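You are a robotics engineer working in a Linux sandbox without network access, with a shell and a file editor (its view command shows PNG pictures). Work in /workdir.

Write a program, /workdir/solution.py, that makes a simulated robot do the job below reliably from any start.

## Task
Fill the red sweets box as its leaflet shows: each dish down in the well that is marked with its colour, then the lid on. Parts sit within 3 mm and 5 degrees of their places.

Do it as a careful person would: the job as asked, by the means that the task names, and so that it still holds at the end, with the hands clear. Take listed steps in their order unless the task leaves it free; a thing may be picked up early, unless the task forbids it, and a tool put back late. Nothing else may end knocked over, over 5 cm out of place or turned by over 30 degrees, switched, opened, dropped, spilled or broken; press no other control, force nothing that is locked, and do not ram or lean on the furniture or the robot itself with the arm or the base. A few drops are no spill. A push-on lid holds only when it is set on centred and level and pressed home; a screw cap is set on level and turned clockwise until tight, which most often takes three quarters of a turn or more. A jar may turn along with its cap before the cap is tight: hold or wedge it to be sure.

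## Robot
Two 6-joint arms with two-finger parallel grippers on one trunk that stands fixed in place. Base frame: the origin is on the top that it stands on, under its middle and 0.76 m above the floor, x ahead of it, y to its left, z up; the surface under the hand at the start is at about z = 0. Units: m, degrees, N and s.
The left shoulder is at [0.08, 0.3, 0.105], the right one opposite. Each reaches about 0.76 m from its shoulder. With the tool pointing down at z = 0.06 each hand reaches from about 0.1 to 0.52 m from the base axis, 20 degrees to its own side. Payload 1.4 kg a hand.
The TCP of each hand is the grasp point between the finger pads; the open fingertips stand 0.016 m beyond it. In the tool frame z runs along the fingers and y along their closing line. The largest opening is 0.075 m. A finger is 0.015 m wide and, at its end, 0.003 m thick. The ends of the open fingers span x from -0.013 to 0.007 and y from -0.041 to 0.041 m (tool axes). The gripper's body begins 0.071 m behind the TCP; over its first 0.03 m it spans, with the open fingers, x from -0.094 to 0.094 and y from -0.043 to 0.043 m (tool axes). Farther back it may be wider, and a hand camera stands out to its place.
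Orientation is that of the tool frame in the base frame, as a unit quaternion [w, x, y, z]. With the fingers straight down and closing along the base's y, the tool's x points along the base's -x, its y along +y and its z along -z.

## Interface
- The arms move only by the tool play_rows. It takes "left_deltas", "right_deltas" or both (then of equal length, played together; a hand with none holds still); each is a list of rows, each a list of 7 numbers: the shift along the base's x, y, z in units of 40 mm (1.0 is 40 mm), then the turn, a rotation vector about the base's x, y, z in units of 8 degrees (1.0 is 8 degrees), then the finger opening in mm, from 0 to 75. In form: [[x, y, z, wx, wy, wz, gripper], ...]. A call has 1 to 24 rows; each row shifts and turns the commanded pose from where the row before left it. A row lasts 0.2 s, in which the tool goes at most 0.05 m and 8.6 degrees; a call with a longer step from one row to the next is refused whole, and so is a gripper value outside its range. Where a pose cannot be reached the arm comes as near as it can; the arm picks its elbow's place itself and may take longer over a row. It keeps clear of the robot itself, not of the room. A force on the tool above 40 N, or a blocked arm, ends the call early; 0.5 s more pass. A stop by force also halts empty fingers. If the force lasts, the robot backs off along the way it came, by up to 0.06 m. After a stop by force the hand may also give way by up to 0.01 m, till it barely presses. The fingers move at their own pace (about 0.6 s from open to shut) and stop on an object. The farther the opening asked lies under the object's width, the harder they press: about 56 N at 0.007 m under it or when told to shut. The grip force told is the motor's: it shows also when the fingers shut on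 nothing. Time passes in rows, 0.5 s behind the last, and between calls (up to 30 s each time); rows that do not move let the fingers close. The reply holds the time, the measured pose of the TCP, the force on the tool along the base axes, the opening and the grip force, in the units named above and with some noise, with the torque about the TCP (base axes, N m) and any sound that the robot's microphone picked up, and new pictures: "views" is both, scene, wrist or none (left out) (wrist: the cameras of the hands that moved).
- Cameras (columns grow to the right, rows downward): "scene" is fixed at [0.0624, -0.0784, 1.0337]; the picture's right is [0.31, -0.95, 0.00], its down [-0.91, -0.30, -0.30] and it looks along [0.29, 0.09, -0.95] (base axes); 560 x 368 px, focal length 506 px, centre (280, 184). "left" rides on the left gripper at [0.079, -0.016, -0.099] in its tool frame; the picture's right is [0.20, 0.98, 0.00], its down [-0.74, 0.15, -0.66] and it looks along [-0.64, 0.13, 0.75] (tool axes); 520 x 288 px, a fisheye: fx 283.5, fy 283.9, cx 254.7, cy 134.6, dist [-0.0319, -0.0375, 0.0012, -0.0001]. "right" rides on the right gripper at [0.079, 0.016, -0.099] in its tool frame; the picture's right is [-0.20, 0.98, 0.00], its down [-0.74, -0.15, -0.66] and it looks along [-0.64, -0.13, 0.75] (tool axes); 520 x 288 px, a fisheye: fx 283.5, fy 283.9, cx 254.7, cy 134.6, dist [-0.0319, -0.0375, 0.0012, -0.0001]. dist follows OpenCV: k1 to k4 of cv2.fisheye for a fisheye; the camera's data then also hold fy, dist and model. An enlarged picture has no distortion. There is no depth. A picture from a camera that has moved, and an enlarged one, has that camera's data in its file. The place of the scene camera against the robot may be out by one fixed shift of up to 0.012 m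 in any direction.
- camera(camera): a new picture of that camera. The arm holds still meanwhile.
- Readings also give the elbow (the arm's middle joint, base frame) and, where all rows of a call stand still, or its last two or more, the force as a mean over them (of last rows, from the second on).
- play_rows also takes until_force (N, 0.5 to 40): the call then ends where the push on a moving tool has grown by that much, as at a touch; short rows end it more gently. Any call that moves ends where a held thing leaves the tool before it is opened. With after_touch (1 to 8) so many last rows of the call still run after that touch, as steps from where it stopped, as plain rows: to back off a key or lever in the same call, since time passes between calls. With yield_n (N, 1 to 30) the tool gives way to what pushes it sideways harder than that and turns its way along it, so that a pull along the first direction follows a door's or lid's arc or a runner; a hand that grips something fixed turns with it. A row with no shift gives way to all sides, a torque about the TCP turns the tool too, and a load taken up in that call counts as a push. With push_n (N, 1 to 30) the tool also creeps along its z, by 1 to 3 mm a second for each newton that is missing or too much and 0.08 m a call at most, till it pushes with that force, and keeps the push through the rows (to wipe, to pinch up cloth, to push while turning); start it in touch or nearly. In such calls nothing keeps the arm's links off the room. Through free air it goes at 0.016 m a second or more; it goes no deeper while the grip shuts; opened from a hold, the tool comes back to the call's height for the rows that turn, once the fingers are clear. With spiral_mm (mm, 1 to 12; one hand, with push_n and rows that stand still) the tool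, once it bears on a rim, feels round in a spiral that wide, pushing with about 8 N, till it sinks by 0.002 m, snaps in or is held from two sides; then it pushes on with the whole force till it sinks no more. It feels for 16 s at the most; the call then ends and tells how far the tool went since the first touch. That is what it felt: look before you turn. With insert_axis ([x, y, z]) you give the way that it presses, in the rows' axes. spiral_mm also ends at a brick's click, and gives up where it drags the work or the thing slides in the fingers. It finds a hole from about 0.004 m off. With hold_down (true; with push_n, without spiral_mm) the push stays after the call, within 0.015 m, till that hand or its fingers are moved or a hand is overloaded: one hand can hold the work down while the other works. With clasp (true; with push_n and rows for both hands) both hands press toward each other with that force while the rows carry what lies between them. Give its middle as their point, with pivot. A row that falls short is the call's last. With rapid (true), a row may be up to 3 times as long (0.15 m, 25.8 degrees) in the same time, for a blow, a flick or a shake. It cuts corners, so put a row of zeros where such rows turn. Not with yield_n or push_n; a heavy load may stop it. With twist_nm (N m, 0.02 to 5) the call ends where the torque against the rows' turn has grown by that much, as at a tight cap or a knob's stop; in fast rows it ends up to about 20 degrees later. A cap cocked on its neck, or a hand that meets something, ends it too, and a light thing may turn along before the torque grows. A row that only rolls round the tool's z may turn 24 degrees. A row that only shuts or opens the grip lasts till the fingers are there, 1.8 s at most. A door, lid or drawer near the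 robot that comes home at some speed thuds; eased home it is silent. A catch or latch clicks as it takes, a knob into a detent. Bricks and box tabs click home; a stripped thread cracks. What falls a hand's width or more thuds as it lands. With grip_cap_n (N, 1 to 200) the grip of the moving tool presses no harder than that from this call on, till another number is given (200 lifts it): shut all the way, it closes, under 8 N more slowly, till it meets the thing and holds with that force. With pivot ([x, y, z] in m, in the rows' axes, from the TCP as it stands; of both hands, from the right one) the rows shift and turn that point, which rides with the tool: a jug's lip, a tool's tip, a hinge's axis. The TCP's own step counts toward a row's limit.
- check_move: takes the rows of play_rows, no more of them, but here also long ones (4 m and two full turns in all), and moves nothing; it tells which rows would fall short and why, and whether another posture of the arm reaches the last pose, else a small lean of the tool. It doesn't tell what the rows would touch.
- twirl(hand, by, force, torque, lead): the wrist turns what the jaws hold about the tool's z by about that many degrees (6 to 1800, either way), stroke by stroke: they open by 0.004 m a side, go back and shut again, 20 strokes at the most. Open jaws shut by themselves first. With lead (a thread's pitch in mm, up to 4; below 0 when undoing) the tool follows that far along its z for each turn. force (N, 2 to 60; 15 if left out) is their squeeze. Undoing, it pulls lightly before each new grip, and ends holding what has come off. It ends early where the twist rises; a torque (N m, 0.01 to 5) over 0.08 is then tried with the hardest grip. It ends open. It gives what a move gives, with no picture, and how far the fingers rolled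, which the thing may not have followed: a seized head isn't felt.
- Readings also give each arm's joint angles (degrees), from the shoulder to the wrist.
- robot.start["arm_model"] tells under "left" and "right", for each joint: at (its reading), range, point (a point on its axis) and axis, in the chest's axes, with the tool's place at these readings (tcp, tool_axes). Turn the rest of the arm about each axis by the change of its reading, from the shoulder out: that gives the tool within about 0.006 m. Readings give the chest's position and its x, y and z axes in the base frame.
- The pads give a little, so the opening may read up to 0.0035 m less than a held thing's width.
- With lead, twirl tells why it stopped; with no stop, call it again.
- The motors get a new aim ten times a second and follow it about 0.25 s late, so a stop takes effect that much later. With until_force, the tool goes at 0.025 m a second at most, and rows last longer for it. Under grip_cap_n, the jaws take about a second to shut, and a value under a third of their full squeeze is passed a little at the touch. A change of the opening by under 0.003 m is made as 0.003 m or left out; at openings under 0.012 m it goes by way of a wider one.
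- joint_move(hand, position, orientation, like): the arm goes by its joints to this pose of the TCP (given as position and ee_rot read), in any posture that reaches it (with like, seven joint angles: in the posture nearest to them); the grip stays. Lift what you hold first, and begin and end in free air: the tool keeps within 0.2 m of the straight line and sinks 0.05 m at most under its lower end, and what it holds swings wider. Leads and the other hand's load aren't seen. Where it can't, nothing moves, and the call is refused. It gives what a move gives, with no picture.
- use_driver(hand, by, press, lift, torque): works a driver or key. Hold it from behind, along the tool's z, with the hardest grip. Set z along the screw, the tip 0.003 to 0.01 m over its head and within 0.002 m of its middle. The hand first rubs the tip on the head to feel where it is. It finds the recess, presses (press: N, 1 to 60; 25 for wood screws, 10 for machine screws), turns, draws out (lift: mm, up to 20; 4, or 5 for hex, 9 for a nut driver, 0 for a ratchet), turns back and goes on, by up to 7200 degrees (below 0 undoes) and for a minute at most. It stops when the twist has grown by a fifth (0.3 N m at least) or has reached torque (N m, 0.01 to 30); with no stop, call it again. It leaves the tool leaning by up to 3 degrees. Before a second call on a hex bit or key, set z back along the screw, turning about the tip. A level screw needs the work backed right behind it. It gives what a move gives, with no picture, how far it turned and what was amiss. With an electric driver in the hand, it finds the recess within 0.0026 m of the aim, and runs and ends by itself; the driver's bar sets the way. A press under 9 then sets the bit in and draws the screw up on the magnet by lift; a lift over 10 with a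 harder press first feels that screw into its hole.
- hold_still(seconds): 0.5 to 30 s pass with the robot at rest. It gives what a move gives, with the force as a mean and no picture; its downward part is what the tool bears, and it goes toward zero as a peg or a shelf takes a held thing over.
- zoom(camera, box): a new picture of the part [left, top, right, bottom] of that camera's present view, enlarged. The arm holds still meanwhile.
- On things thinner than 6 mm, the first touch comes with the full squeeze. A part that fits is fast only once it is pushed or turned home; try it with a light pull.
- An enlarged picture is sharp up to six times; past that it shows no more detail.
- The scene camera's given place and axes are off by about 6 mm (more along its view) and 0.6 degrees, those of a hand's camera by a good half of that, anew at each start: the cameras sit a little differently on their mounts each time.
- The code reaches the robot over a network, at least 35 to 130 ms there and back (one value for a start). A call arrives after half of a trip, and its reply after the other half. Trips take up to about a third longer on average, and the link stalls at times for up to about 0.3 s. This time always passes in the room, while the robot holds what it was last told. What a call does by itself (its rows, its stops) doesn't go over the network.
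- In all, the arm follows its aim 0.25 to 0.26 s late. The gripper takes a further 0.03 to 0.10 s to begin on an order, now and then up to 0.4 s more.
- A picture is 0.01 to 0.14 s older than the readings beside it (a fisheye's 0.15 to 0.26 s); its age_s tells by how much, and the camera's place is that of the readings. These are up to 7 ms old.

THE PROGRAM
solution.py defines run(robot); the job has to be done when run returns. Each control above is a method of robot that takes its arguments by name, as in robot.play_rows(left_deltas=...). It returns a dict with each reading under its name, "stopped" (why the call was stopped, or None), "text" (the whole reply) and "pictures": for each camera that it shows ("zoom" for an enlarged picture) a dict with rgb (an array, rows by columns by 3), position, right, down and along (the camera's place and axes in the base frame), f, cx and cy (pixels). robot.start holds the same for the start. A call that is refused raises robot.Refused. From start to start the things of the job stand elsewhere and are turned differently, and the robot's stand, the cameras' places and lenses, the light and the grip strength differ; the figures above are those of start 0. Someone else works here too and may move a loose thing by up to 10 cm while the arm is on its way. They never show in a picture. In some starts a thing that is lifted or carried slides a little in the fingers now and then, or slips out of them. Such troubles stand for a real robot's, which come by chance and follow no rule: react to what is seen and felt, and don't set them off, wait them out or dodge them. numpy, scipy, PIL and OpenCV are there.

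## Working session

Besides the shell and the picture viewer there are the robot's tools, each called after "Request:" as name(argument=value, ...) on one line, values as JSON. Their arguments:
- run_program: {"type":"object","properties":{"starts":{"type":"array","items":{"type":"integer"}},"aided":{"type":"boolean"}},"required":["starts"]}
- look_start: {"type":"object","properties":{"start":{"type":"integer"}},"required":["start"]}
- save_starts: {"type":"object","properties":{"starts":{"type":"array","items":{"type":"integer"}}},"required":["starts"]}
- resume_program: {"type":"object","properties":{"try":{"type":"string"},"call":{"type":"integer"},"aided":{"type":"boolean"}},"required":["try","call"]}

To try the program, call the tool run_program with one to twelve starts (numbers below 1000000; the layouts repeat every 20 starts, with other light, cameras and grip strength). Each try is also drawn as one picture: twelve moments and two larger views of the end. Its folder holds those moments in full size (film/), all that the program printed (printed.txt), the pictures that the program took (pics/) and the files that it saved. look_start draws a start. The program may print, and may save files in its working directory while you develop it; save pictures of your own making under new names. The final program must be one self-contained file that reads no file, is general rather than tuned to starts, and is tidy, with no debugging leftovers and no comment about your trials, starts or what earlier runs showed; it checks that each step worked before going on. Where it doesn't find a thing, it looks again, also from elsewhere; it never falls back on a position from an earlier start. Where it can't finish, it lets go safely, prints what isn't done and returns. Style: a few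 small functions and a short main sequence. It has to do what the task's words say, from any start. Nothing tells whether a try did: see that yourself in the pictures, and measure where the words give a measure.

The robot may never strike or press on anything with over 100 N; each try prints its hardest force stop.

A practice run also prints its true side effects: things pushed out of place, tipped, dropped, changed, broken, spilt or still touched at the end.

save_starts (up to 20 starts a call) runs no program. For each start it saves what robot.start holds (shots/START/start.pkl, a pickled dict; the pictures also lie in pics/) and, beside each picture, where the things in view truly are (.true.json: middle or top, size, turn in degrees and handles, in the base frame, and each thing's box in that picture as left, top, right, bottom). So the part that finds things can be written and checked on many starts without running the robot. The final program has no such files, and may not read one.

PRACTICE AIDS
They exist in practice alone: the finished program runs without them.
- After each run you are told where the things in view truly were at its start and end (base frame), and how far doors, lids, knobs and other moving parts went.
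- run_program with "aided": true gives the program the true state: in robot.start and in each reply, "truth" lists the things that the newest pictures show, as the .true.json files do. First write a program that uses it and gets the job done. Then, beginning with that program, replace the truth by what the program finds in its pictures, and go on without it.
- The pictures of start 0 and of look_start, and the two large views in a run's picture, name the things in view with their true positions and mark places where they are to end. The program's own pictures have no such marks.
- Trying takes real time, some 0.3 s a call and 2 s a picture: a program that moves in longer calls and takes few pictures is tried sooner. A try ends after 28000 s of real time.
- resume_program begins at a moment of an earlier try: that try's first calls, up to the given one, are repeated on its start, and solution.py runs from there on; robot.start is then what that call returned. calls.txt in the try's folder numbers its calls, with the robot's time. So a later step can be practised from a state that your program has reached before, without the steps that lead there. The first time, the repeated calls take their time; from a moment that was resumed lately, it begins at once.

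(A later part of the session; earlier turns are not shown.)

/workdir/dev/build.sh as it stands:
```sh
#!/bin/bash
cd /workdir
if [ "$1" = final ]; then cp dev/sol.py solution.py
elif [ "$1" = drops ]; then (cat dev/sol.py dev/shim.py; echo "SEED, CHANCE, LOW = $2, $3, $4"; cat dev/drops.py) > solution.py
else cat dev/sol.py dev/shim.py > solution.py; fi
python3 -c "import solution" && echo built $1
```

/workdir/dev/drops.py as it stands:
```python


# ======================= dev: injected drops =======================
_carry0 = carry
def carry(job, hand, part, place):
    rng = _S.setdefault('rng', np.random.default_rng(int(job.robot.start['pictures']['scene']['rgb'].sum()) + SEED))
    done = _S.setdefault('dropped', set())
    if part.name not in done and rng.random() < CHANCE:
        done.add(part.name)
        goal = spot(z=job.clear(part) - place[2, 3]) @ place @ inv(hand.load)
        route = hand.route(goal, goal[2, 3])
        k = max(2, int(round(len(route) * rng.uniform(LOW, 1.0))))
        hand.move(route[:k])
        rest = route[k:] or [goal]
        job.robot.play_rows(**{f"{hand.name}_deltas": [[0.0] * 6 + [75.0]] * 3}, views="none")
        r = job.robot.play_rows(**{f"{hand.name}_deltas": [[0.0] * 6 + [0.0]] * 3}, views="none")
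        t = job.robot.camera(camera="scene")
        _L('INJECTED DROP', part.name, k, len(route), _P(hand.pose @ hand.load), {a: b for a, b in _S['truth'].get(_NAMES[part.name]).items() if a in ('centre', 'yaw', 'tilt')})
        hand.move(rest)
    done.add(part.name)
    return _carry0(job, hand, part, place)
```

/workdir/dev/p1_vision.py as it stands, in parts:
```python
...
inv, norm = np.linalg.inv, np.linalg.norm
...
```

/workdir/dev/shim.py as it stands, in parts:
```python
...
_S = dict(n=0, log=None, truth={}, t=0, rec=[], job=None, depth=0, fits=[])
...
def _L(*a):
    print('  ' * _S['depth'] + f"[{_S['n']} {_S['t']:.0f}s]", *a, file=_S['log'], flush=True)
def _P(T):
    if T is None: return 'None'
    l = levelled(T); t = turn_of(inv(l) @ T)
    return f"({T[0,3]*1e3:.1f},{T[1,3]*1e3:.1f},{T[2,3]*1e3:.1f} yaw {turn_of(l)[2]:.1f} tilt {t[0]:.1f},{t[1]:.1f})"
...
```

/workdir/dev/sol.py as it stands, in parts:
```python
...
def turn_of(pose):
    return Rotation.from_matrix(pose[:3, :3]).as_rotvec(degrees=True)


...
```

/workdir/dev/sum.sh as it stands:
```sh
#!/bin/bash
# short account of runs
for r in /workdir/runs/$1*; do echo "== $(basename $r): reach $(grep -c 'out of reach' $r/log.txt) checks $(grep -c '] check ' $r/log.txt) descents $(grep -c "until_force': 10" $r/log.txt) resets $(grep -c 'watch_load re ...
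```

Request:
run_program(starts=[0,1,2,3,4,5,6,7], aided=true)

```text
start 0: the program ran to its end; ended at 35 s after 170 calls; force stops 0; side effects: none; picture: runs/019_start0/film.png
truly, at the start (base frame, m): sweets box base middle [0.359, -0.008, 0.011], turned -91.0 degrees; coconut dish middle [0.18, 0.171, 0.015], turned -92.0 degrees; melon seed dish middle [0.432, 0.192, 0.015], turned -90.0 degrees; winter melon dish middle [0.184, 0.3, 0.015], turned -23.0 degrees; kumquat dish middle [0.344, 0.194, 0.015], turned -83.0 degrees; tamarind dish middle [0.305, 0.362, 0.015], turned -108.0 degrees; ginger dish middle [0.411, 0.327, 0.015], turned -82.0 degrees; lotus seed dish middle [0.174, 0.019, 0.023], turned -61.0 degrees; sweets box lid middle [0.255, -0.298, 0.041], turned -81.0 degrees; sweets box leaflet middle [0.608, 0.108, 0.133], turned -88.0 degrees; dining chair middle [0.55, 0.403, -0.342], turned 0.0 degrees
truly, at the end (base frame, m): sweets box base middle [0.359, -0.008, 0.011], turned -91.0 degrees; coconut dish middle [0.18, 0.171, 0.015], turned -92.0 degrees; melon seed dish middle [0.432, 0.192, 0.015], turned -90.0 degrees; winter melon dish middle [0.184, 0.3, 0.015], turned -23.0 degrees; kumquat dish middle [0.344, 0.194, 0.015], turned -83.0 degrees; tamarind dish middle [0.305, 0.362, 0.015], turned -108.0 degrees; ginger dish middle [0.411, 0.327, 0.015], turned -82.0 degrees; lotus seed dish middle [0.174, 0.019, 0.023], turned -61.0 degrees; sweets box lid middle [0.255, -0.298, 0.041], turned -81.0 degrees; sweets box leaflet middle [0.608, 0.108, 0.133], turned -88.0 degrees
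P r 0.111 b 16 roll -85 checks 29 direct True askew 15 aslant 0 lean 30 margin 0.005
P r 0.128 b -18 roll -63 checks 2 direct True askew 0 aslant 0 lean 10 margin 0.005
P r 0.128 b 27 roll -25 checks 6 direct True askew 0 aslant 0 lean 20 margin 0.005
P r 0.125 b -16 roll -84 checks 9 direct True askew 0 aslant 0 lean 30 margin 0.005
P r 0.112 b -31 roll -79 checks 100 direct False askew 15 aslant 15 lean 10 margin 0.005
P r 0.120 b -20 roll -36 checks 10 direct True askew -15 aslant 0 lean -0 margin 0.005
P r 0.111 b 6 roll -46 checks 9 direct False askew 0 aslant 0 lean 30 margin 0.005
P r 0.124 b 26 roll 71 checks 1 direct True askew 0 aslant 0 lean 10 margin 0.005

start 1: the program ran to its end; ended at 20 s after 53 calls; force stops 0; side effects: none; picture: runs/019_start1/film.png
truly, at the start (base frame, m): sweets box base middle [0.355, 0.0, 0.011], turned -90.0 degrees; coconut dish middle [0.166, 0.056, 0.015], turned -75.0 degrees; melon seed dish middle [0.417, 0.199, 0.015], turned -68.0 degrees; winter melon dish middle [0.265, 0.325, 0.015], turned -90.0 degrees; kumquat dish middle [0.182, 0.201, 0.015], turned -45.0 degrees; tamarind dish middle [0.345, 0.34, 0.015], turned -91.0 degrees; ginger dish middle [0.466, 0.342, 0.015], turned -105.0 degrees; lotus seed dish middle [0.47, -0.165, 0.023], turned -80.0 degrees; sweets box lid middle [0.283, -0.276, 0.041], turned -101.0 degrees; sweets box leaflet middle [0.619, 0.02, 0.133], turned -90.0 degrees
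truly, at the end (base frame, m): sweets box base middle [0.355, 0.0, 0.011], turned -90.0 degrees; coconut dish middle [0.166, 0.056, 0.015], turned -75.0 degrees; melon seed dish middle [0.417, 0.199, 0.015], turned -68.0 degrees; winter melon dish middle [0.265, 0.325, 0.015], turned -90.0 degrees; kumquat dish middle [0.182, 0.201, 0.015], turned -45.0 degrees; tamarind dish middle [0.345, 0.34, 0.015], turned -91.0 degrees; ginger dish middle [0.466, 0.342, 0.015], turned -105.0 degrees; lotus seed dish middle [0.47, -0.165, 0.023], turned -80.0 degrees; sweets box lid middle [0.283, -0.276, 0.041], turned -101.0 degrees; sweets box leaflet middle [0.619, 0.02, 0.133], turned -90.0 degrees
P r 0.125 b 39 roll -40 checks 7 direct True askew 0 aslant 0 lean 20 margin 0.005
P r 0.119 b -30 roll 69 checks 4 direct True askew 0 aslant 0 lean 20 margin 0.005
P r 0.112 b -39 roll 82 checks 11 direct True askew 0 aslant 0 lean 40 margin 0.005
P r 0.123 b -46 roll 82 checks 9 direct True askew 0 aslant 0 lean 30 margin 0.005
P r 0.122 b 6 roll 16 checks 2 direct True askew 0 aslant 0 lean 10 margin 0.005
P r 0.128 b 46 roll 1 checks 3 direct True askew 0 aslant 0 lean 20 margin 0.005
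P r 0.117 b -22 roll 69 checks 4 direct True askew 0 aslant 0 lean 20 margin 0.005
P r 0.125 b 16 roll -28 checks 9 direct True askew -15 aslant 0 lean -0 margin 0.005

start 2: the program ran to its end; ended at 22 s after 51 calls; force stops 0; side effects: none; picture: runs/019_start2/film.png
truly, at the start (base frame, m): sweets box base middle [0.355, 0.0, 0.011], turned -90.0 degrees; coconut dish middle [0.261, 0.204, 0.015], turned -83.0 degrees; melon seed dish middle [0.412, 0.202, 0.015], turned -90.0 degrees; winter melon dish middle [0.155, 0.228, 0.015], turned -84.0 degrees; kumquat dish middle [0.157, 0.043, 0.015], turned 85.0 degrees; tamarind dish middle [0.254, 0.351, 0.015], turned -118.0 degrees; ginger dish middle [0.478, 0.336, 0.015], turned -72.0 degrees; lotus seed dish middle [0.47, -0.165, 0.023], turned -80.0 degrees; sweets box lid middle [0.311, -0.308, 0.041], turned -93.0 degrees; sweets box leaflet middle [0.639, 0.113, 0.133], turned -91.0 degrees; dining chair middle [0.55, 0.403, -0.342], turned 0.0 degrees
truly, at the end (base frame, m): sweets box base middle [0.355, 0.0, 0.011], turned -90.0 degrees; coconut dish middle [0.261, 0.204, 0.015], turned -83.0 degrees; melon seed dish middle [0.412, 0.202, 0.015], turned -90.0 degrees; winter melon dish middle [0.155, 0.228, 0.015], turned -84.0 degrees; kumquat dish middle [0.157, 0.043, 0.015], turned 85.0 degrees; tamarind dish middle [0.254, 0.351, 0.015], turned -118.0 degrees; ginger dish middle [0.478, 0.336, 0.015], turned -72.0 degrees; lotus seed dish middle [0.47, -0.165, 0.023], turned -80.0 degrees; sweets box lid middle [0.311, -0.308, 0.041], turned -93.0 degrees; sweets box leaflet middle [0.639, 0.113, 0.133], turned -91.0 degrees
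P r 0.112 b -39 roll 19 checks 2 direct True askew 0 aslant 0 lean 10 margin 0.005
P r 0.125 b 27 roll 87 checks 13 direct False askew 0 aslant 0 lean 30 margin 0.005
P r 0.128 b 25 roll 64 checks 1 direct True askew 0 aslant 0 lean 10 margin 0.005
P r 0.130 b -38 roll -21 checks 3 direct True askew 0 aslant 0 lean 20 margin 0.005
P r 0.121 b -13 roll -77 checks 9 direct True askew 0 aslant 0 lean 30 margin 0.005
P r 0.118 b 27 roll -73 checks 5 direct True askew 0 aslant 0 lean 20 margin 0.005
P r 0.125 b -35 roll 86 checks 13 direct False askew 0 aslant 0 lean 30 margin 0.005
P r 0.129 b 4 roll 36 checks 1 direct True askew 0 aslant 0 lean -0 margin 0.005

start 3: the program ran to its end; ended at 24 s after 70 calls; force stops 0; side effects: none; picture: runs/019_start3/film.png
truly, at the start (base frame, m): sweets box base middle [0.307, 0.005, 0.011], turned -4.0 degrees; coconut dish middle [0.205, 0.2, 0.015], turned -92.0 degrees; melon seed dish middle [0.448, 0.199, 0.015], turned -84.0 degrees; winter melon dish middle [0.193, 0.319, 0.015], turned 157.0 degrees; kumquat dish middle [0.339, 0.2, 0.015], turned -85.0 degrees; tamarind dish middle [0.332, 0.33, 0.015], turned -67.0 degrees; ginger dish middle [0.433, 0.351, 0.015], turned -77.0 degrees; lotus seed dish middle [0.492, -0.165, 0.023], turned -84.0 degrees; sweets box lid middle [0.301, -0.318, 0.041], turned -95.0 degrees; sweets box leaflet middle [0.614, 0.115, 0.133], turned -89.0 degrees
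truly, at the end (base frame, m): sweets box base middle [0.307, 0.005, 0.011], turned -4.0 degrees; coconut dish middle [0.205, 0.2, 0.015], turned -92.0 degrees; melon seed dish middle [0.448, 0.199, 0.015], turned -84.0 degrees; winter melon dish middle [0.193, 0.319, 0.015], turned 157.0 degrees; kumquat dish middle [0.339, 0.2, 0.015], turned -85.0 degrees; tamarind dish middle [0.332, 0.33, 0.015], turned -67.0 degrees; ginger dish middle [0.433, 0.351, 0.015], turned -77.0 degrees; lotus seed dish middle [0.492, -0.165, 0.023], turned -84.0 degrees; sweets box lid middle [0.301, -0.318, 0.041], turned -95.0 degrees; sweets box leaflet middle [0.614, 0.115, 0.133], turned -89.0 degrees
P r 0.119 b 8 roll 25 checks 1 direct True askew 0 aslant 0 lean 10 margin 0.005
P r 0.112 b 40 roll -59 checks 6 direct True askew 0 aslant 0 lean 20 margin 0.005
P r 0.129 b 52 roll 43 checks 12 direct True askew -15 aslant 0 lean 10 margin 0.005
P r 0.125 b -14 roll 8 checks 5 direct True askew 0 aslant 0 lean 20 margin 0.005
P r 0.115 b -22 roll 86 checks 30 direct True askew -15 aslant 0 lean 30 margin 0.005
P r 0.113 b 8 roll 9 checks 4 direct True askew 0 aslant 0 lean 20 margin 0.005
P r 0.127 b -15 roll 82 checks 7 direct True askew 0 aslant 0 lean 20 margin 0.005
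P r 0.120 b 39 roll 31 checks 1 direct True askew 0 aslant 0 lean -0 margin 0.005

start 4: the program ran to its end; ended at 24 s after 108 calls; force stops 0; side effects: none; picture: runs/019_start4/film.png
truly, at the start (base frame, m): sweets box base middle [0.355, 0.0, 0.011], turned -90.0 degrees; coconut dish middle [0.169, 0.092, 0.015], turned -32.0 degrees; melon seed dish middle [0.455, 0.198, 0.015], turned -95.0 degrees; winter melon dish middle [0.17, 0.305, 0.015], turned -93.0 degrees; kumquat dish middle [0.289, 0.201, 0.015], turned -107.0 degrees; tamarind dish middle [0.33, 0.353, 0.015], turned -91.0 degrees; ginger dish middle [0.445, 0.365, 0.015], turned -85.0 degrees; lotus seed dish middle [0.47, -0.165, 0.023], turned -80.0 degrees; sweets box lid middle [0.319, -0.277, 0.041], turned -88.0 degrees; sweets box leaflet middle [0.615, 0.065, 0.133], turned -90.0 degrees
truly, at the end (base frame, m): sweets box base middle [0.355, 0.0, 0.011], turned -90.0 degrees; coconut dish middle [0.169, 0.092, 0.015], turned -32.0 degrees; melon seed dish middle [0.455, 0.198, 0.015], turned -95.0 degrees; winter melon dish middle [0.17, 0.305, 0.015], turned -93.0 degrees; kumquat dish middle [0.289, 0.201, 0.015], turned -107.0 degrees; tamarind dish middle [0.33, 0.353, 0.015], turned -91.0 degrees; ginger dish middle [0.445, 0.365, 0.015], turned -85.0 degrees; lotus seed dish middle [0.47, -0.165, 0.023], turned -80.0 degrees; sweets box lid middle [0.319, -0.277, 0.041], turned -88.0 degrees; sweets box leaflet middle [0.615, 0.065, 0.133], turned -90.0 degrees
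P r 0.120 b 21 roll -14 checks 30 direct False askew -0 aslant 15 lean 20 margin 0.005
P r 0.121 b 15 roll -84 checks 10 direct True askew 0 aslant 0 lean 40 margin 0.005
P r 0.120 b -7 roll 54 checks 1 direct True askew 0 aslant 0 lean 10 margin 0.005
P r 0.112 b -25 roll -29 checks 30 direct False askew -15 aslant 0 lean 30 margin 0.005
P r 0.119 b -16 roll 71 checks 5 direct True askew 0 aslant 0 lean 20 margin 0.005
P r 0.124 b 41 roll 32 checks 1 direct True askew 0 aslant 0 lean 10 margin 0.005
P r 0.111 b 2 roll -66 checks 8 direct True askew 0 aslant 0 lean 30 margin 0.005
P r 0.111 b -36 roll 73 checks 19 direct True askew -15 aslant 0 lean 20 margin 0.005

start 5: the program ran to its end; ended at 23 s after 52 calls; force stops 0; side effects: none; picture: runs/019_start5/film.png
truly, at the start (base frame, m): sweets box base middle [0.355, 0.0, 0.011], turned -90.0 degrees; coconut dish middle [0.139, 0.106, 0.015], turned -70.0 degrees; melon seed dish middle [0.466, 0.195, 0.015], turned -100.0 degrees; winter melon dish middle [0.203, 0.342, 0.015], turned 4.0 degrees; kumquat dish middle [0.348, 0.202, 0.015], turned -79.0 degrees; tamarind dish middle [0.349, 0.334, 0.015], turned -74.0 degrees; ginger dish middle [0.46, 0.34, 0.015], turned -102.0 degrees; lotus seed dish middle [0.47, -0.165, 0.023], turned -80.0 degrees; sweets box lid middle [0.293, -0.311, 0.041], turned -106.0 degrees; sweets box leaflet middle [0.62, 0.036, 0.133], turned -91.0 degrees; dining chair middle [0.55, 0.403, -0.342], turned 0.0 degrees
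truly, at the end (base frame, m): sweets box base middle [0.355, 0.0, 0.011], turned -90.0 degrees; coconut dish middle [0.139, 0.106, 0.015], turned -70.0 degrees; melon seed dish middle [0.466, 0.195, 0.015], turned -100.0 degrees; winter melon dish middle [0.203, 0.342, 0.015], turned 4.0 degrees; kumquat dish middle [0.348, 0.202, 0.015], turned -79.0 degrees; tamarind dish middle [0.349, 0.334, 0.015], turned -74.0 degrees; ginger dish middle [0.46, 0.34, 0.015], turned -102.0 degrees; lotus seed dish middle [0.47, -0.165, 0.023], turned -80.0 degrees; sweets box lid middle [0.293, -0.311, 0.041], turned -106.0 degrees; sweets box leaflet middle [0.62, 0.036, 0.133], turned -91.0 degrees
P r 0.110 b -22 roll 50 checks 1 direct True askew 0 aslant 0 lean 10 margin 0.005
P r 0.125 b 1 roll 34 checks 1 direct True askew 0 aslant 0 lean 10 margin 0.005
P r 0.124 b -19 roll 83 checks 9 direct True askew 0 aslant 0 lean 30 margin 0.005
P r 0.116 b -24 roll 2 checks 8 direct True askew 15 aslant 0 lean 10 margin 0.005
P r 0.120 b 34 roll -87 checks 11 direct True askew 0 aslant 0 lean 40 margin 0.005
P r 0.122 b -42 roll 7 checks 5 direct True askew 0 aslant 0 lean 20 margin 0.005
P r 0.125 b -2 roll -15 checks 12 direct True askew 15 aslant 0 lean 20 margin 0.005
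P r 0.127 b -10 roll 57 checks 1 direct True askew 0 aslant 0 lean -0 margin 0.005

start 6: the program ran to its end; ended at 34 s after 118 calls; force stops 0; side effects: none; picture: runs/019_start6/film.png
truly, at the start (base frame, m): sweets box base middle [0.355, 0.0, 0.011], turned -90.0 degrees; coconut dish middle [0.162, 0.013, 0.015], turned -178.0 degrees; melon seed dish middle [0.449, 0.202, 0.015], turned -81.0 degrees; winter melon dish middle [0.196, 0.268, 0.015], turned 123.0 degrees; kumquat dish middle [0.358, 0.195, 0.015], turned -82.0 degrees; tamarind dish middle [0.323, 0.324, 0.015], turned -85.0 degrees; ginger dish middle [0.495, 0.343, 0.015], turned -82.0 degrees; lotus seed dish middle [0.47, -0.165, 0.023], turned -80.0 degrees; sweets box lid middle [0.314, -0.296, 0.041], turned -85.0 degrees; sweets box leaflet middle [0.631, 0.025, 0.133], turned -88.0 degrees
truly, at the end (base frame, m): sweets box base middle [0.355, 0.0, 0.011], turned -90.0 degrees; coconut dish middle [0.162, 0.013, 0.015], turned -178.0 degrees; melon seed dish middle [0.449, 0.202, 0.015], turned -81.0 degrees; winter melon dish middle [0.196, 0.268, 0.015], turned 123.0 degrees; kumquat dish middle [0.358, 0.195, 0.015], turned -82.0 degrees; tamarind dish middle [0.323, 0.324, 0.015], turned -85.0 degrees; ginger dish middle [0.495, 0.343, 0.015], turned -82.0 degrees; lotus seed dish middle [0.47, -0.165, 0.023], turned -80.0 degrees; sweets box lid middle [0.314, -0.296, 0.041], turned -85.0 degrees; sweets box leaflet middle [0.631, 0.025, 0.133], turned -88.0 degrees
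P r 0.107 b -2 roll 19 checks 5 direct True askew 0 aslant 0 lean 20 margin 0.005
P r 0.119 b -15 roll 46 checks 1 direct True askew 0 aslant 0 lean -0 margin 0.005
P r 0.114 b 6 roll 33 checks 1 direct True askew 0 aslant 0 lean -0 margin 0.005
P r 0.122 b -32 roll 83 checks 13 direct False askew 0 aslant 0 lean 30 margin 0.005
P r 0.114 b 29 roll -80 checks 15 direct False askew 0 aslant 0 lean 40 margin 0.005
P r 0.120 b -17 roll -11 checks 12 direct True askew 15 aslant 0 lean 20 margin 0.005
P r 0.114 b -32 roll -70 checks 58 direct False askew 0 aslant 15 lean 10 margin 0.005
P r 0.117 b -9 roll -75 checks 9 direct True askew 0 aslant 0 lean 30 margin 0.005

start 7: the program ran to its end; ended at 31 s after 165 calls; force stops 0; side effects: none; picture: runs/019_start7/film.png
truly, at the start (base frame, m): sweets box base middle [0.355, 0.0, 0.011], turned -90.0 degrees; coconut dish middle [0.213, 0.269, 0.015], turned -163.0 degrees; melon seed dish middle [0.441, 0.191, 0.015], turned -86.0 degrees; winter melon dish middle [0.173, 0.384, 0.015], turned -159.0 degrees; kumquat dish middle [0.364, 0.207, 0.015], turned -89.0 degrees; tamarind dish middle [0.339, 0.348, 0.015], turned -94.0 degrees; ginger dish middle [0.491, 0.352, 0.015], turned -105.0 degrees; lotus seed dish middle [0.471, -0.165, 0.023], turned -81.0 degrees; sweets box lid middle [0.302, -0.291, 0.041], turned -97.0 degrees; sweets box leaflet middle [0.626, 0.024, 0.133], turned -92.0 degrees
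truly, at the end (base frame, m): sweets box base middle [0.355, 0.0, 0.011], turned -90.0 degrees; coconut dish middle [0.213, 0.269, 0.015], turned -163.0 degrees; melon seed dish middle [0.441, 0.191, 0.015], turned -86.0 degrees; winter melon dish middle [0.173, 0.384, 0.015], turned -159.0 degrees; kumquat dish middle [0.364, 0.207, 0.015], turned -89.0 degrees; tamarind dish middle [0.339, 0.348, 0.015], turned -94.0 degrees; ginger dish middle [0.491, 0.352, 0.015], turned -105.0 degrees; lotus seed dish middle [0.471, -0.165, 0.023], turned -81.0 degrees; sweets box lid middle [0.302, -0.291, 0.041], turned -97.0 degrees; sweets box leaflet middle [0.626, 0.024, 0.133], turned -92.0 degrees
P r 0.130 b 24 roll 39 checks 1 direct True askew 0 aslant 0 lean 10 margin 0.005
P r 0.113 b 15 roll 18 checks 2 direct True askew 0 aslant 0 lean 10 margin 0.005
P r 0.118 b -30 roll -73 checks 15 direct True askew 15 aslant 0 lean 10 margin 0.005
P r 0.113 b 19 roll 79 checks 19 direct True askew -15 aslant 0 lean 20 margin 0.005
P r 0.108 b -25 roll -76 checks 73 direct True askew 15 aslant 0 lean 20 margin 0
P r 0.111 b -16 roll 27 checks 1 direct True askew 0 aslant 0 lean 10 margin 0.005
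P r 0.128 b 23 roll -14 checks 5 direct True askew 0 aslant 0 lean 20 margin 0.005
P r 0.113 b 2 roll -11 checks 45 direct False askew 15 aslant 15 lean 10 margin 0.005
```

```bash
cd /workdir; cat > dev/stress.py <<'EOF'


# ======================= dev: odd grasps =======================
_ways0 = ways
def ways(job, part):
    rng = np.random.default_rng(int(job.robot.start['pictures']['scene']['rgb'].sum()) + len(part.name) + ord(part.name[0]))
    first = part.name not in _S.setdefault('stressed', set()) and part is not job.lid
    for cost, way in _ways0(job, part):
        odd = rng.uniform(0, 8)
        if first:
            sk = turn_of(way.grasp @ inv(way.hold))
            cost += odd - (40 if norm(sk[:2]) > 5 else 0) - abs(sk[2]) - 0.8 * ((-np.degrees(np.arcsin(way.hold[2, 0])) + 8) / 15) ** 2
        yield cost, way
_pick1 = pick_up
def pick_up(job, part, way):
    _S.setdefault('stressed', set()).add(part.name)
    _L('SKEW', part.name, turn_of(way.grasp @ inv(way.hold)), 'lean', round(np.degrees(np.arcsin(way.hold[2, 0]))))
    _pick1(job, part, way)
    _L('LOAD vs hold', _P(way.hold @ way.hand.load), 'gap', way.hand.gap)
EOF
cat dev/sol.py dev/shim.py dev/stress.py > solution.py
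```

```text
(no output)
```

Request:
run_program(starts=[2,4,11,16], aided=true)

```text
start 2: the program ran to its end; ended at 407 s after 365 calls; force stops 0; side effects: none; picture: runs/020_start2/film.png
truly, at the start (base frame, m): sweets box base middle [0.355, 0.0, 0.011], turned -90.0 degrees; coconut dish middle [0.261, 0.204, 0.015], turned -83.0 degrees; melon seed dish middle [0.412, 0.202, 0.015], turned -90.0 degrees; winter melon dish middle [0.155, 0.228, 0.015], turned -84.0 degrees; kumquat dish middle [0.157, 0.043, 0.015], turned 85.0 degrees; tamarind dish middle [0.254, 0.351, 0.015], turned -118.0 degrees; ginger dish middle [0.478, 0.336, 0.015], turned -72.0 degrees; lotus seed dish middle [0.47, -0.165, 0.023], turned -80.0 degrees; sweets box lid middle [0.311, -0.308, 0.041], turned -93.0 degrees; sweets box leaflet middle [0.639, 0.113, 0.133], turned -91.0 degrees; dining chair middle [0.55, 0.403, -0.342], turned 0.0 degrees
truly, at the end (base frame, m): sweets box base middle [0.355, 0.0, 0.011], turned -90.0 degrees; coconut dish middle [0.419, 0.0, 0.027], turned -90.0 degrees; melon seed dish middle [0.387, 0.055, 0.027], turned -30.0 degrees; winter melon dish middle [0.323, 0.056, 0.027], turned 30.0 degrees; kumquat dish middle [0.291, 0.0, 0.027], turned 90.0 degrees; tamarind dish middle [0.323, -0.055, 0.027], turned 150.0 degrees; ginger dish middle [0.387, -0.055, 0.027], turned -150.0 degrees; lotus seed dish middle [0.355, 0.0, 0.035], turned -90.0 degrees; sweets box lid middle [0.355, -0.001, 0.053], turned -30.0 degrees
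The box is filled and closed.
calls 365 cpu 34

start 4: the program ran to its end; ended at 445 s after 399 calls; force stops 0; side effects: none; picture: runs/020_start4/film.png
truly, at the start (base frame, m): sweets box base middle [0.355, 0.0, 0.011], turned -90.0 degrees; coconut dish middle [0.169, 0.092, 0.015], turned -32.0 degrees; melon seed dish middle [0.455, 0.198, 0.015], turned -95.0 degrees; winter melon dish middle [0.17, 0.305, 0.015], turned -93.0 degrees; kumquat dish middle [0.289, 0.201, 0.015], turned -107.0 degrees; tamarind dish middle [0.33, 0.353, 0.015], turned -91.0 degrees; ginger dish middle [0.445, 0.365, 0.015], turned -85.0 degrees; lotus seed dish middle [0.47, -0.165, 0.023], turned -80.0 degrees; sweets box lid middle [0.319, -0.277, 0.041], turned -88.0 degrees; sweets box leaflet middle [0.615, 0.065, 0.133], turned -90.0 degrees
truly, at the end (base frame, m): sweets box base middle [0.355, 0.0, 0.011], turned -90.0 degrees; coconut dish middle [0.419, 0.0, 0.027], turned -90.0 degrees; melon seed dish middle [0.387, 0.055, 0.027], turned -30.0 degrees; winter melon dish middle [0.322, 0.055, 0.027], turned 30.0 degrees; kumquat dish middle [0.29, -0.001, 0.027], turned 90.0 degrees; tamarind dish middle [0.322, -0.056, 0.027], turned 150.0 degrees; ginger dish middle [0.387, -0.056, 0.027], turned -150.0 degrees; lotus seed dish middle [0.355, -0.001, 0.035], turned -90.0 degrees; sweets box lid middle [0.354, -0.001, 0.053], turned -30.0 degrees
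The box is filled and closed.
calls 399 cpu 36

start 11: the program ran to its end; ended at 450 s after 358 calls; force stops 0; side effects: none; picture: runs/020_start11/film.png
truly, at the start (base frame, m): sweets box base middle [0.355, 0.0, 0.011], turned -90.0 degrees; coconut dish middle [0.179, 0.113, 0.015], turned -8.0 degrees; melon seed dish middle [0.45, 0.206, 0.015], turned -89.0 degrees; winter melon dish middle [0.265, 0.325, 0.015], turned -90.0 degrees; kumquat dish middle [0.345, 0.204, 0.015], turned -87.0 degrees; tamarind dish middle [0.167, 0.231, 0.015], turned 69.0 degrees; ginger dish middle [0.51, 0.348, 0.015], turned -87.0 degrees; lotus seed dish middle [0.47, -0.165, 0.023], turned -80.0 degrees; sweets box lid middle [0.237, -0.278, 0.041], turned -95.0 degrees; sweets box leaflet middle [0.622, 0.047, 0.133], turned -88.0 degrees
truly, at the end (base frame, m): sweets box base middle [0.355, 0.0, 0.011], turned -90.0 degrees; coconut dish middle [0.419, 0.0, 0.027], turned -89.0 degrees; melon seed dish middle [0.387, 0.056, 0.027], turned -30.0 degrees; winter melon dish middle [0.323, 0.056, 0.027], turned 30.0 degrees; kumquat dish middle [0.291, 0.0, 0.027], turned 90.0 degrees; tamarind dish middle [0.323, -0.056, 0.027], turned 150.0 degrees; ginger dish middle [0.388, -0.055, 0.027], turned -150.0 degrees; lotus seed dish middle [0.354, 0.0, 0.035], turned -90.0 degrees; sweets box lid middle [0.354, -0.001, 0.053], turned -30.0 degrees
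white: it is not where it was
brown: the fingers do not get round it
The box is filled and closed.
calls 358 cpu 43

start 16: the program ran to its end; ended at 482 s after 382 calls; force stops 0; side effects: none; picture: runs/020_start16/film.png
truly, at the start (base frame, m): sweets box base middle [0.355, 0.0, 0.011], turned -90.0 degrees; coconut dish middle [0.171, 0.031, 0.015], turned -80.0 degrees; melon seed dish middle [0.471, 0.201, 0.015], turned -91.0 degrees; winter melon dish middle [0.265, 0.325, 0.015], turned -90.0 degrees; kumquat dish middle [0.366, 0.225, 0.015], turned -91.0 degrees; tamarind dish middle [0.179, 0.256, 0.015], turned -73.0 degrees; ginger dish middle [0.525, 0.345, 0.015], turned -103.0 degrees; lotus seed dish middle [0.47, -0.165, 0.023], turned -80.0 degrees; sweets box lid middle [0.312, -0.297, 0.041], turned -87.0 degrees; sweets box leaflet middle [0.63, 0.047, 0.133], turned -92.0 degrees
truly, at the end (base frame, m): sweets box base middle [0.355, 0.0, 0.011], turned -90.0 degrees; coconut dish middle [0.419, 0.0, 0.027], turned -90.0 degrees; melon seed dish middle [0.387, 0.055, 0.027], turned -30.0 degrees; winter melon dish middle [0.323, 0.056, 0.027], turned 30.0 degrees; kumquat dish middle [0.291, -0.001, 0.027], turned 90.0 degrees; tamarind dish middle [0.322, -0.055, 0.027], turned 150.0 degrees; ginger dish middle [0.386, -0.056, 0.027], turned -150.0 degrees; lotus seed dish middle [0.355, 0.0, 0.035], turned -90.0 degrees; sweets box lid middle [0.354, -0.001, 0.053], turned -30.0 degrees
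white: it slipped out of the fingers
pink: it is not seen in the hand
The box is filled and closed.
calls 382 cpu 34
```

```bash
cd /workdir; dev/sum.sh 020; for r in runs/020*; do echo $r; grep -E "SKEW|LOAD" $r/log.txt | sed 's/^ *//' | paste - - | grep -v "\[-\?0. -\?0. -\?0.\]\|\[ *-\?0. *-\?0. *-\?0.\]" | cut -c1-170; done
```

```text
== 020_start11: reach 0 checks 5 descents 8 resets 19 picks 16
[21 39s] < find_again ('(451.9,205.3,-2.3 yaw -0.4 tilt 0.9,-1.3)', {'name': 'melon seed dish', 'centre': [0.45, 0.206, 0.015], 's
[73 97s] ! SETBACK bring it is not where it was
[82 115s] < find_again ('(97.9,116.0,0.6 yaw 80.4 tilt 0.1,0.9)', {'name': 'coconut dish', 'centre': [0.097, 0.115, 0.015], 'size'
[114 159s] < find_again ('(347.6,201.7,-1.0 yaw 1.2 tilt 1.0,-1.3)', {'name': 'kumquat dish', 'centre': [0.345, 0.204, 0.015], 'si
[243 312s] ! SETBACK bring the fingers do not get round it
== 020_start16: reach 0 checks 8 descents 8 resets 19 picks 16
[76 109s] < find_again ('(136.7,49.0,1.1 yaw 23.3 tilt -0.7,0.1)', {'name': 'coconut dish', 'centre': [0.142, 0.054, 0.015], 'size
[85 120s] ! SETBACK bring it slipped out of the fingers
[90 125s] < find_again ('(136.9,49.3,1.4 yaw 23.0 tilt -0.8,0.0)', {'name': 'coconut dish', 'centre': [0.143, 0.055, 0.015], 'size
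[322 409s] ! SETBACK bring it is not seen in the hand
== 020_start2: reach 0 checks 14 descents 8 resets 20 picks 15
== 020_start4: reach 0 checks 15 descents 8 resets 17 picks 15
[66 82s] < find_again ('(174.7,97.4,-1.7 yaw 58.0 tilt -2.6,4.1)', {'name': 'coconut dish', 'centre': [0.169, 0.092, 0.015], 'size
[86 104s] < find_again ('(140.8,103.6,1.4 yaw 29.3 tilt 0.1,-0.4)', {'name': 'coconut dish', 'centre': [0.135, 0.094, 0.015], 'siz
runs/020_start11
[24 44s] SKEW red [ -0. -15.  -0.] lean 40	[31 52s] LOAD vs hold (0.5,0.9,-2.0 yaw 0.2 tilt 0.5,0.7) gap 0.0574
[92 128s] LOAD vs hold (-0.6,1.6,0.4 yaw 0.3 tilt -0.1,-0.0) gap 0.0554	[117 162s] SKEW orange [ -2.  -14.9 -14.9] lean 20
[139 186s] LOAD vs hold (0.1,-0.2,1.2 yaw -0.1 tilt 0.6,0.4) gap 0.0554	[157 207s] SKEW green [  2.  -14.9  14.9] lean 0
[179 234s] LOAD vs hold (0.0,0.6,-0.3 yaw 0.2 tilt 0.1,-0.6) gap 0.0554	[196 253s] SKEW yellow [ -0. -15.   0.] lean 0
[219 285s] LOAD vs hold (-1.2,-1.8,-0.6 yaw 0.1 tilt 1.5,1.7) gap 0.0554	[239 308s] SKEW brown [  2.  -14.9  14.9] lean 0
[296 378s] SKEW pink [ 13.9   5.8 -14.9] lean -10	[303 385s] LOAD vs hold (4.2,-5.6,-1.4 yaw -0.0 tilt -9.5,-5.0) gap 0.0569
runs/020_start16
[19 36s] SKEW red [ -2.  -14.9 -14.9] lean 30	[26 44s] LOAD vs hold (0.3,-7.2,-0.2 yaw -0.9 tilt 0.4,1.0) gap 0.0578
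[59 88s] SKEW white [ -0. -15.  -0.] lean 0	[66 96s] LOAD vs hold (2.9,-1.2,0.7 yaw 6.9 tilt 1.0,0.5) gap 0.0581
[101 136s] LOAD vs hold (-0.6,0.5,0.0 yaw -0.1 tilt -0.1,0.5) gap 0.0554	[128 159s] SKEW orange [  2.  -14.9  14.9] lean 20
[151 192s] LOAD vs hold (0.4,-0.5,0.2 yaw -0.1 tilt 0.9,-0.2) gap 0.0554	[169 214s] SKEW green [ -2.  -14.9 -14.9] lean 10
[191 238s] LOAD vs hold (0.2,-0.4,0.4 yaw 0.1 tilt 0.5,0.4) gap 0.0554	[211 263s] SKEW yellow [ -0. -15.   0.] lean 10
[242 311s] LOAD vs hold (0.1,1.0,0.3 yaw 0.2 tilt 0.8,0.2) gap 0.0554	[269 339s] SKEW brown [-2.  14.9 14.9] lean 10
[297 382s] LOAD vs hold (0.3,0.3,0.8 yaw -0.1 tilt 1.4,-0.2) gap 0.0554	[315 402s] SKEW pink [13.  -7.5  0. ] lean 0
runs/020_start2
[19 34s] SKEW red [ -0. -15.  -0.] lean 0	[26 41s] LOAD vs hold (1.7,-3.8,-2.6 yaw 8.0 tilt 0.2,-0.2) gap 0.0573
[60 76s] SKEW white [ -0. -15.   0.] lean 10	[67 84s] LOAD vs hold (2.0,-3.9,-0.7 yaw 5.4 tilt 0.0,1.3) gap 0.0585
[105 122s] SKEW orange [ 0. 15. -0.] lean 0	[112 130s] LOAD vs hold (-2.5,0.8,-1.8 yaw 0.1 tilt -0.6,-0.5) gap 0.0585
[158 166s] SKEW green [  2.   14.9 -14.9] lean 0	[165 173s] LOAD vs hold (2.6,-3.5,-3.6 yaw 2.9 tilt -5.4,-5.2) gap 0.0577
[201 212s] SKEW yellow [ -0. -15.   0.] lean 10	[208 219s] LOAD vs hold (1.9,-3.2,-1.9 yaw 5.4 tilt 0.3,0.9) gap 0.0581
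[243 262s] SKEW brown [ 0. 15. -0.] lean 0	[250 270s] LOAD vs hold (3.1,1.2,0.4 yaw 2.1 tilt 3.1,-6.1) gap 0.0581
[291 324s] SKEW pink [-13.9  -5.8 -14.9] lean -20	[300 333s] LOAD vs hold (5.3,7.5,-3.9 yaw -4.8 tilt 3.1,1.7) gap 0.0573
runs/020_start4
[21 37s] SKEW red [ -0. -15.  -0.] lean 0	[28 44s] LOAD vs hold (-2.8,-0.6,0.0 yaw 0.4 tilt 1.3,2.3) gap 0.0578
[69 85s] SKEW white [ -0. -15.  -0.] lean 0	[76 92s] LOAD vs hold (-1.5,-0.6,-0.7 yaw 0.5 tilt 1.6,1.4) gap 0.0574
[119 132s] SKEW orange [  2.  -14.9  14.9] lean 20	[126 139s] LOAD vs hold (0.9,-1.3,-0.8 yaw -1.1 tilt -2.9,1.7) gap 0.0581
[181 186s] SKEW green [ -2.  -14.9 -14.9] lean 30	[190 193s] LOAD vs hold (0.1,-4.5,0.3 yaw -0.0 tilt 0.5,1.2) gap 0.0578
[223 236s] SKEW yellow [ -0. -15.  -0.] lean 20	[230 243s] LOAD vs hold (-0.4,-2.3,-4.0 yaw 1.1 tilt 0.7,3.2) gap 0.057
[272 306s] SKEW brown [ -2.  -14.9 -14.9] lean 0	[281 314s] LOAD vs hold (0.1,0.4,0.5 yaw 1.0 tilt 0.6,0.8) gap 0.0574
[323 364s] SKEW pink [ 11.9  -9.2 -14.9] lean -20	[330 372s] LOAD vs hold (-4.1,-5.6,-0.9 yaw 4.2 tilt -9.5,5.5) gap 0.0585
```

```bash
cd /workdir; cp dev/sol.py dev/sol_v4.py; dev/build.sh
```

```text
built
```

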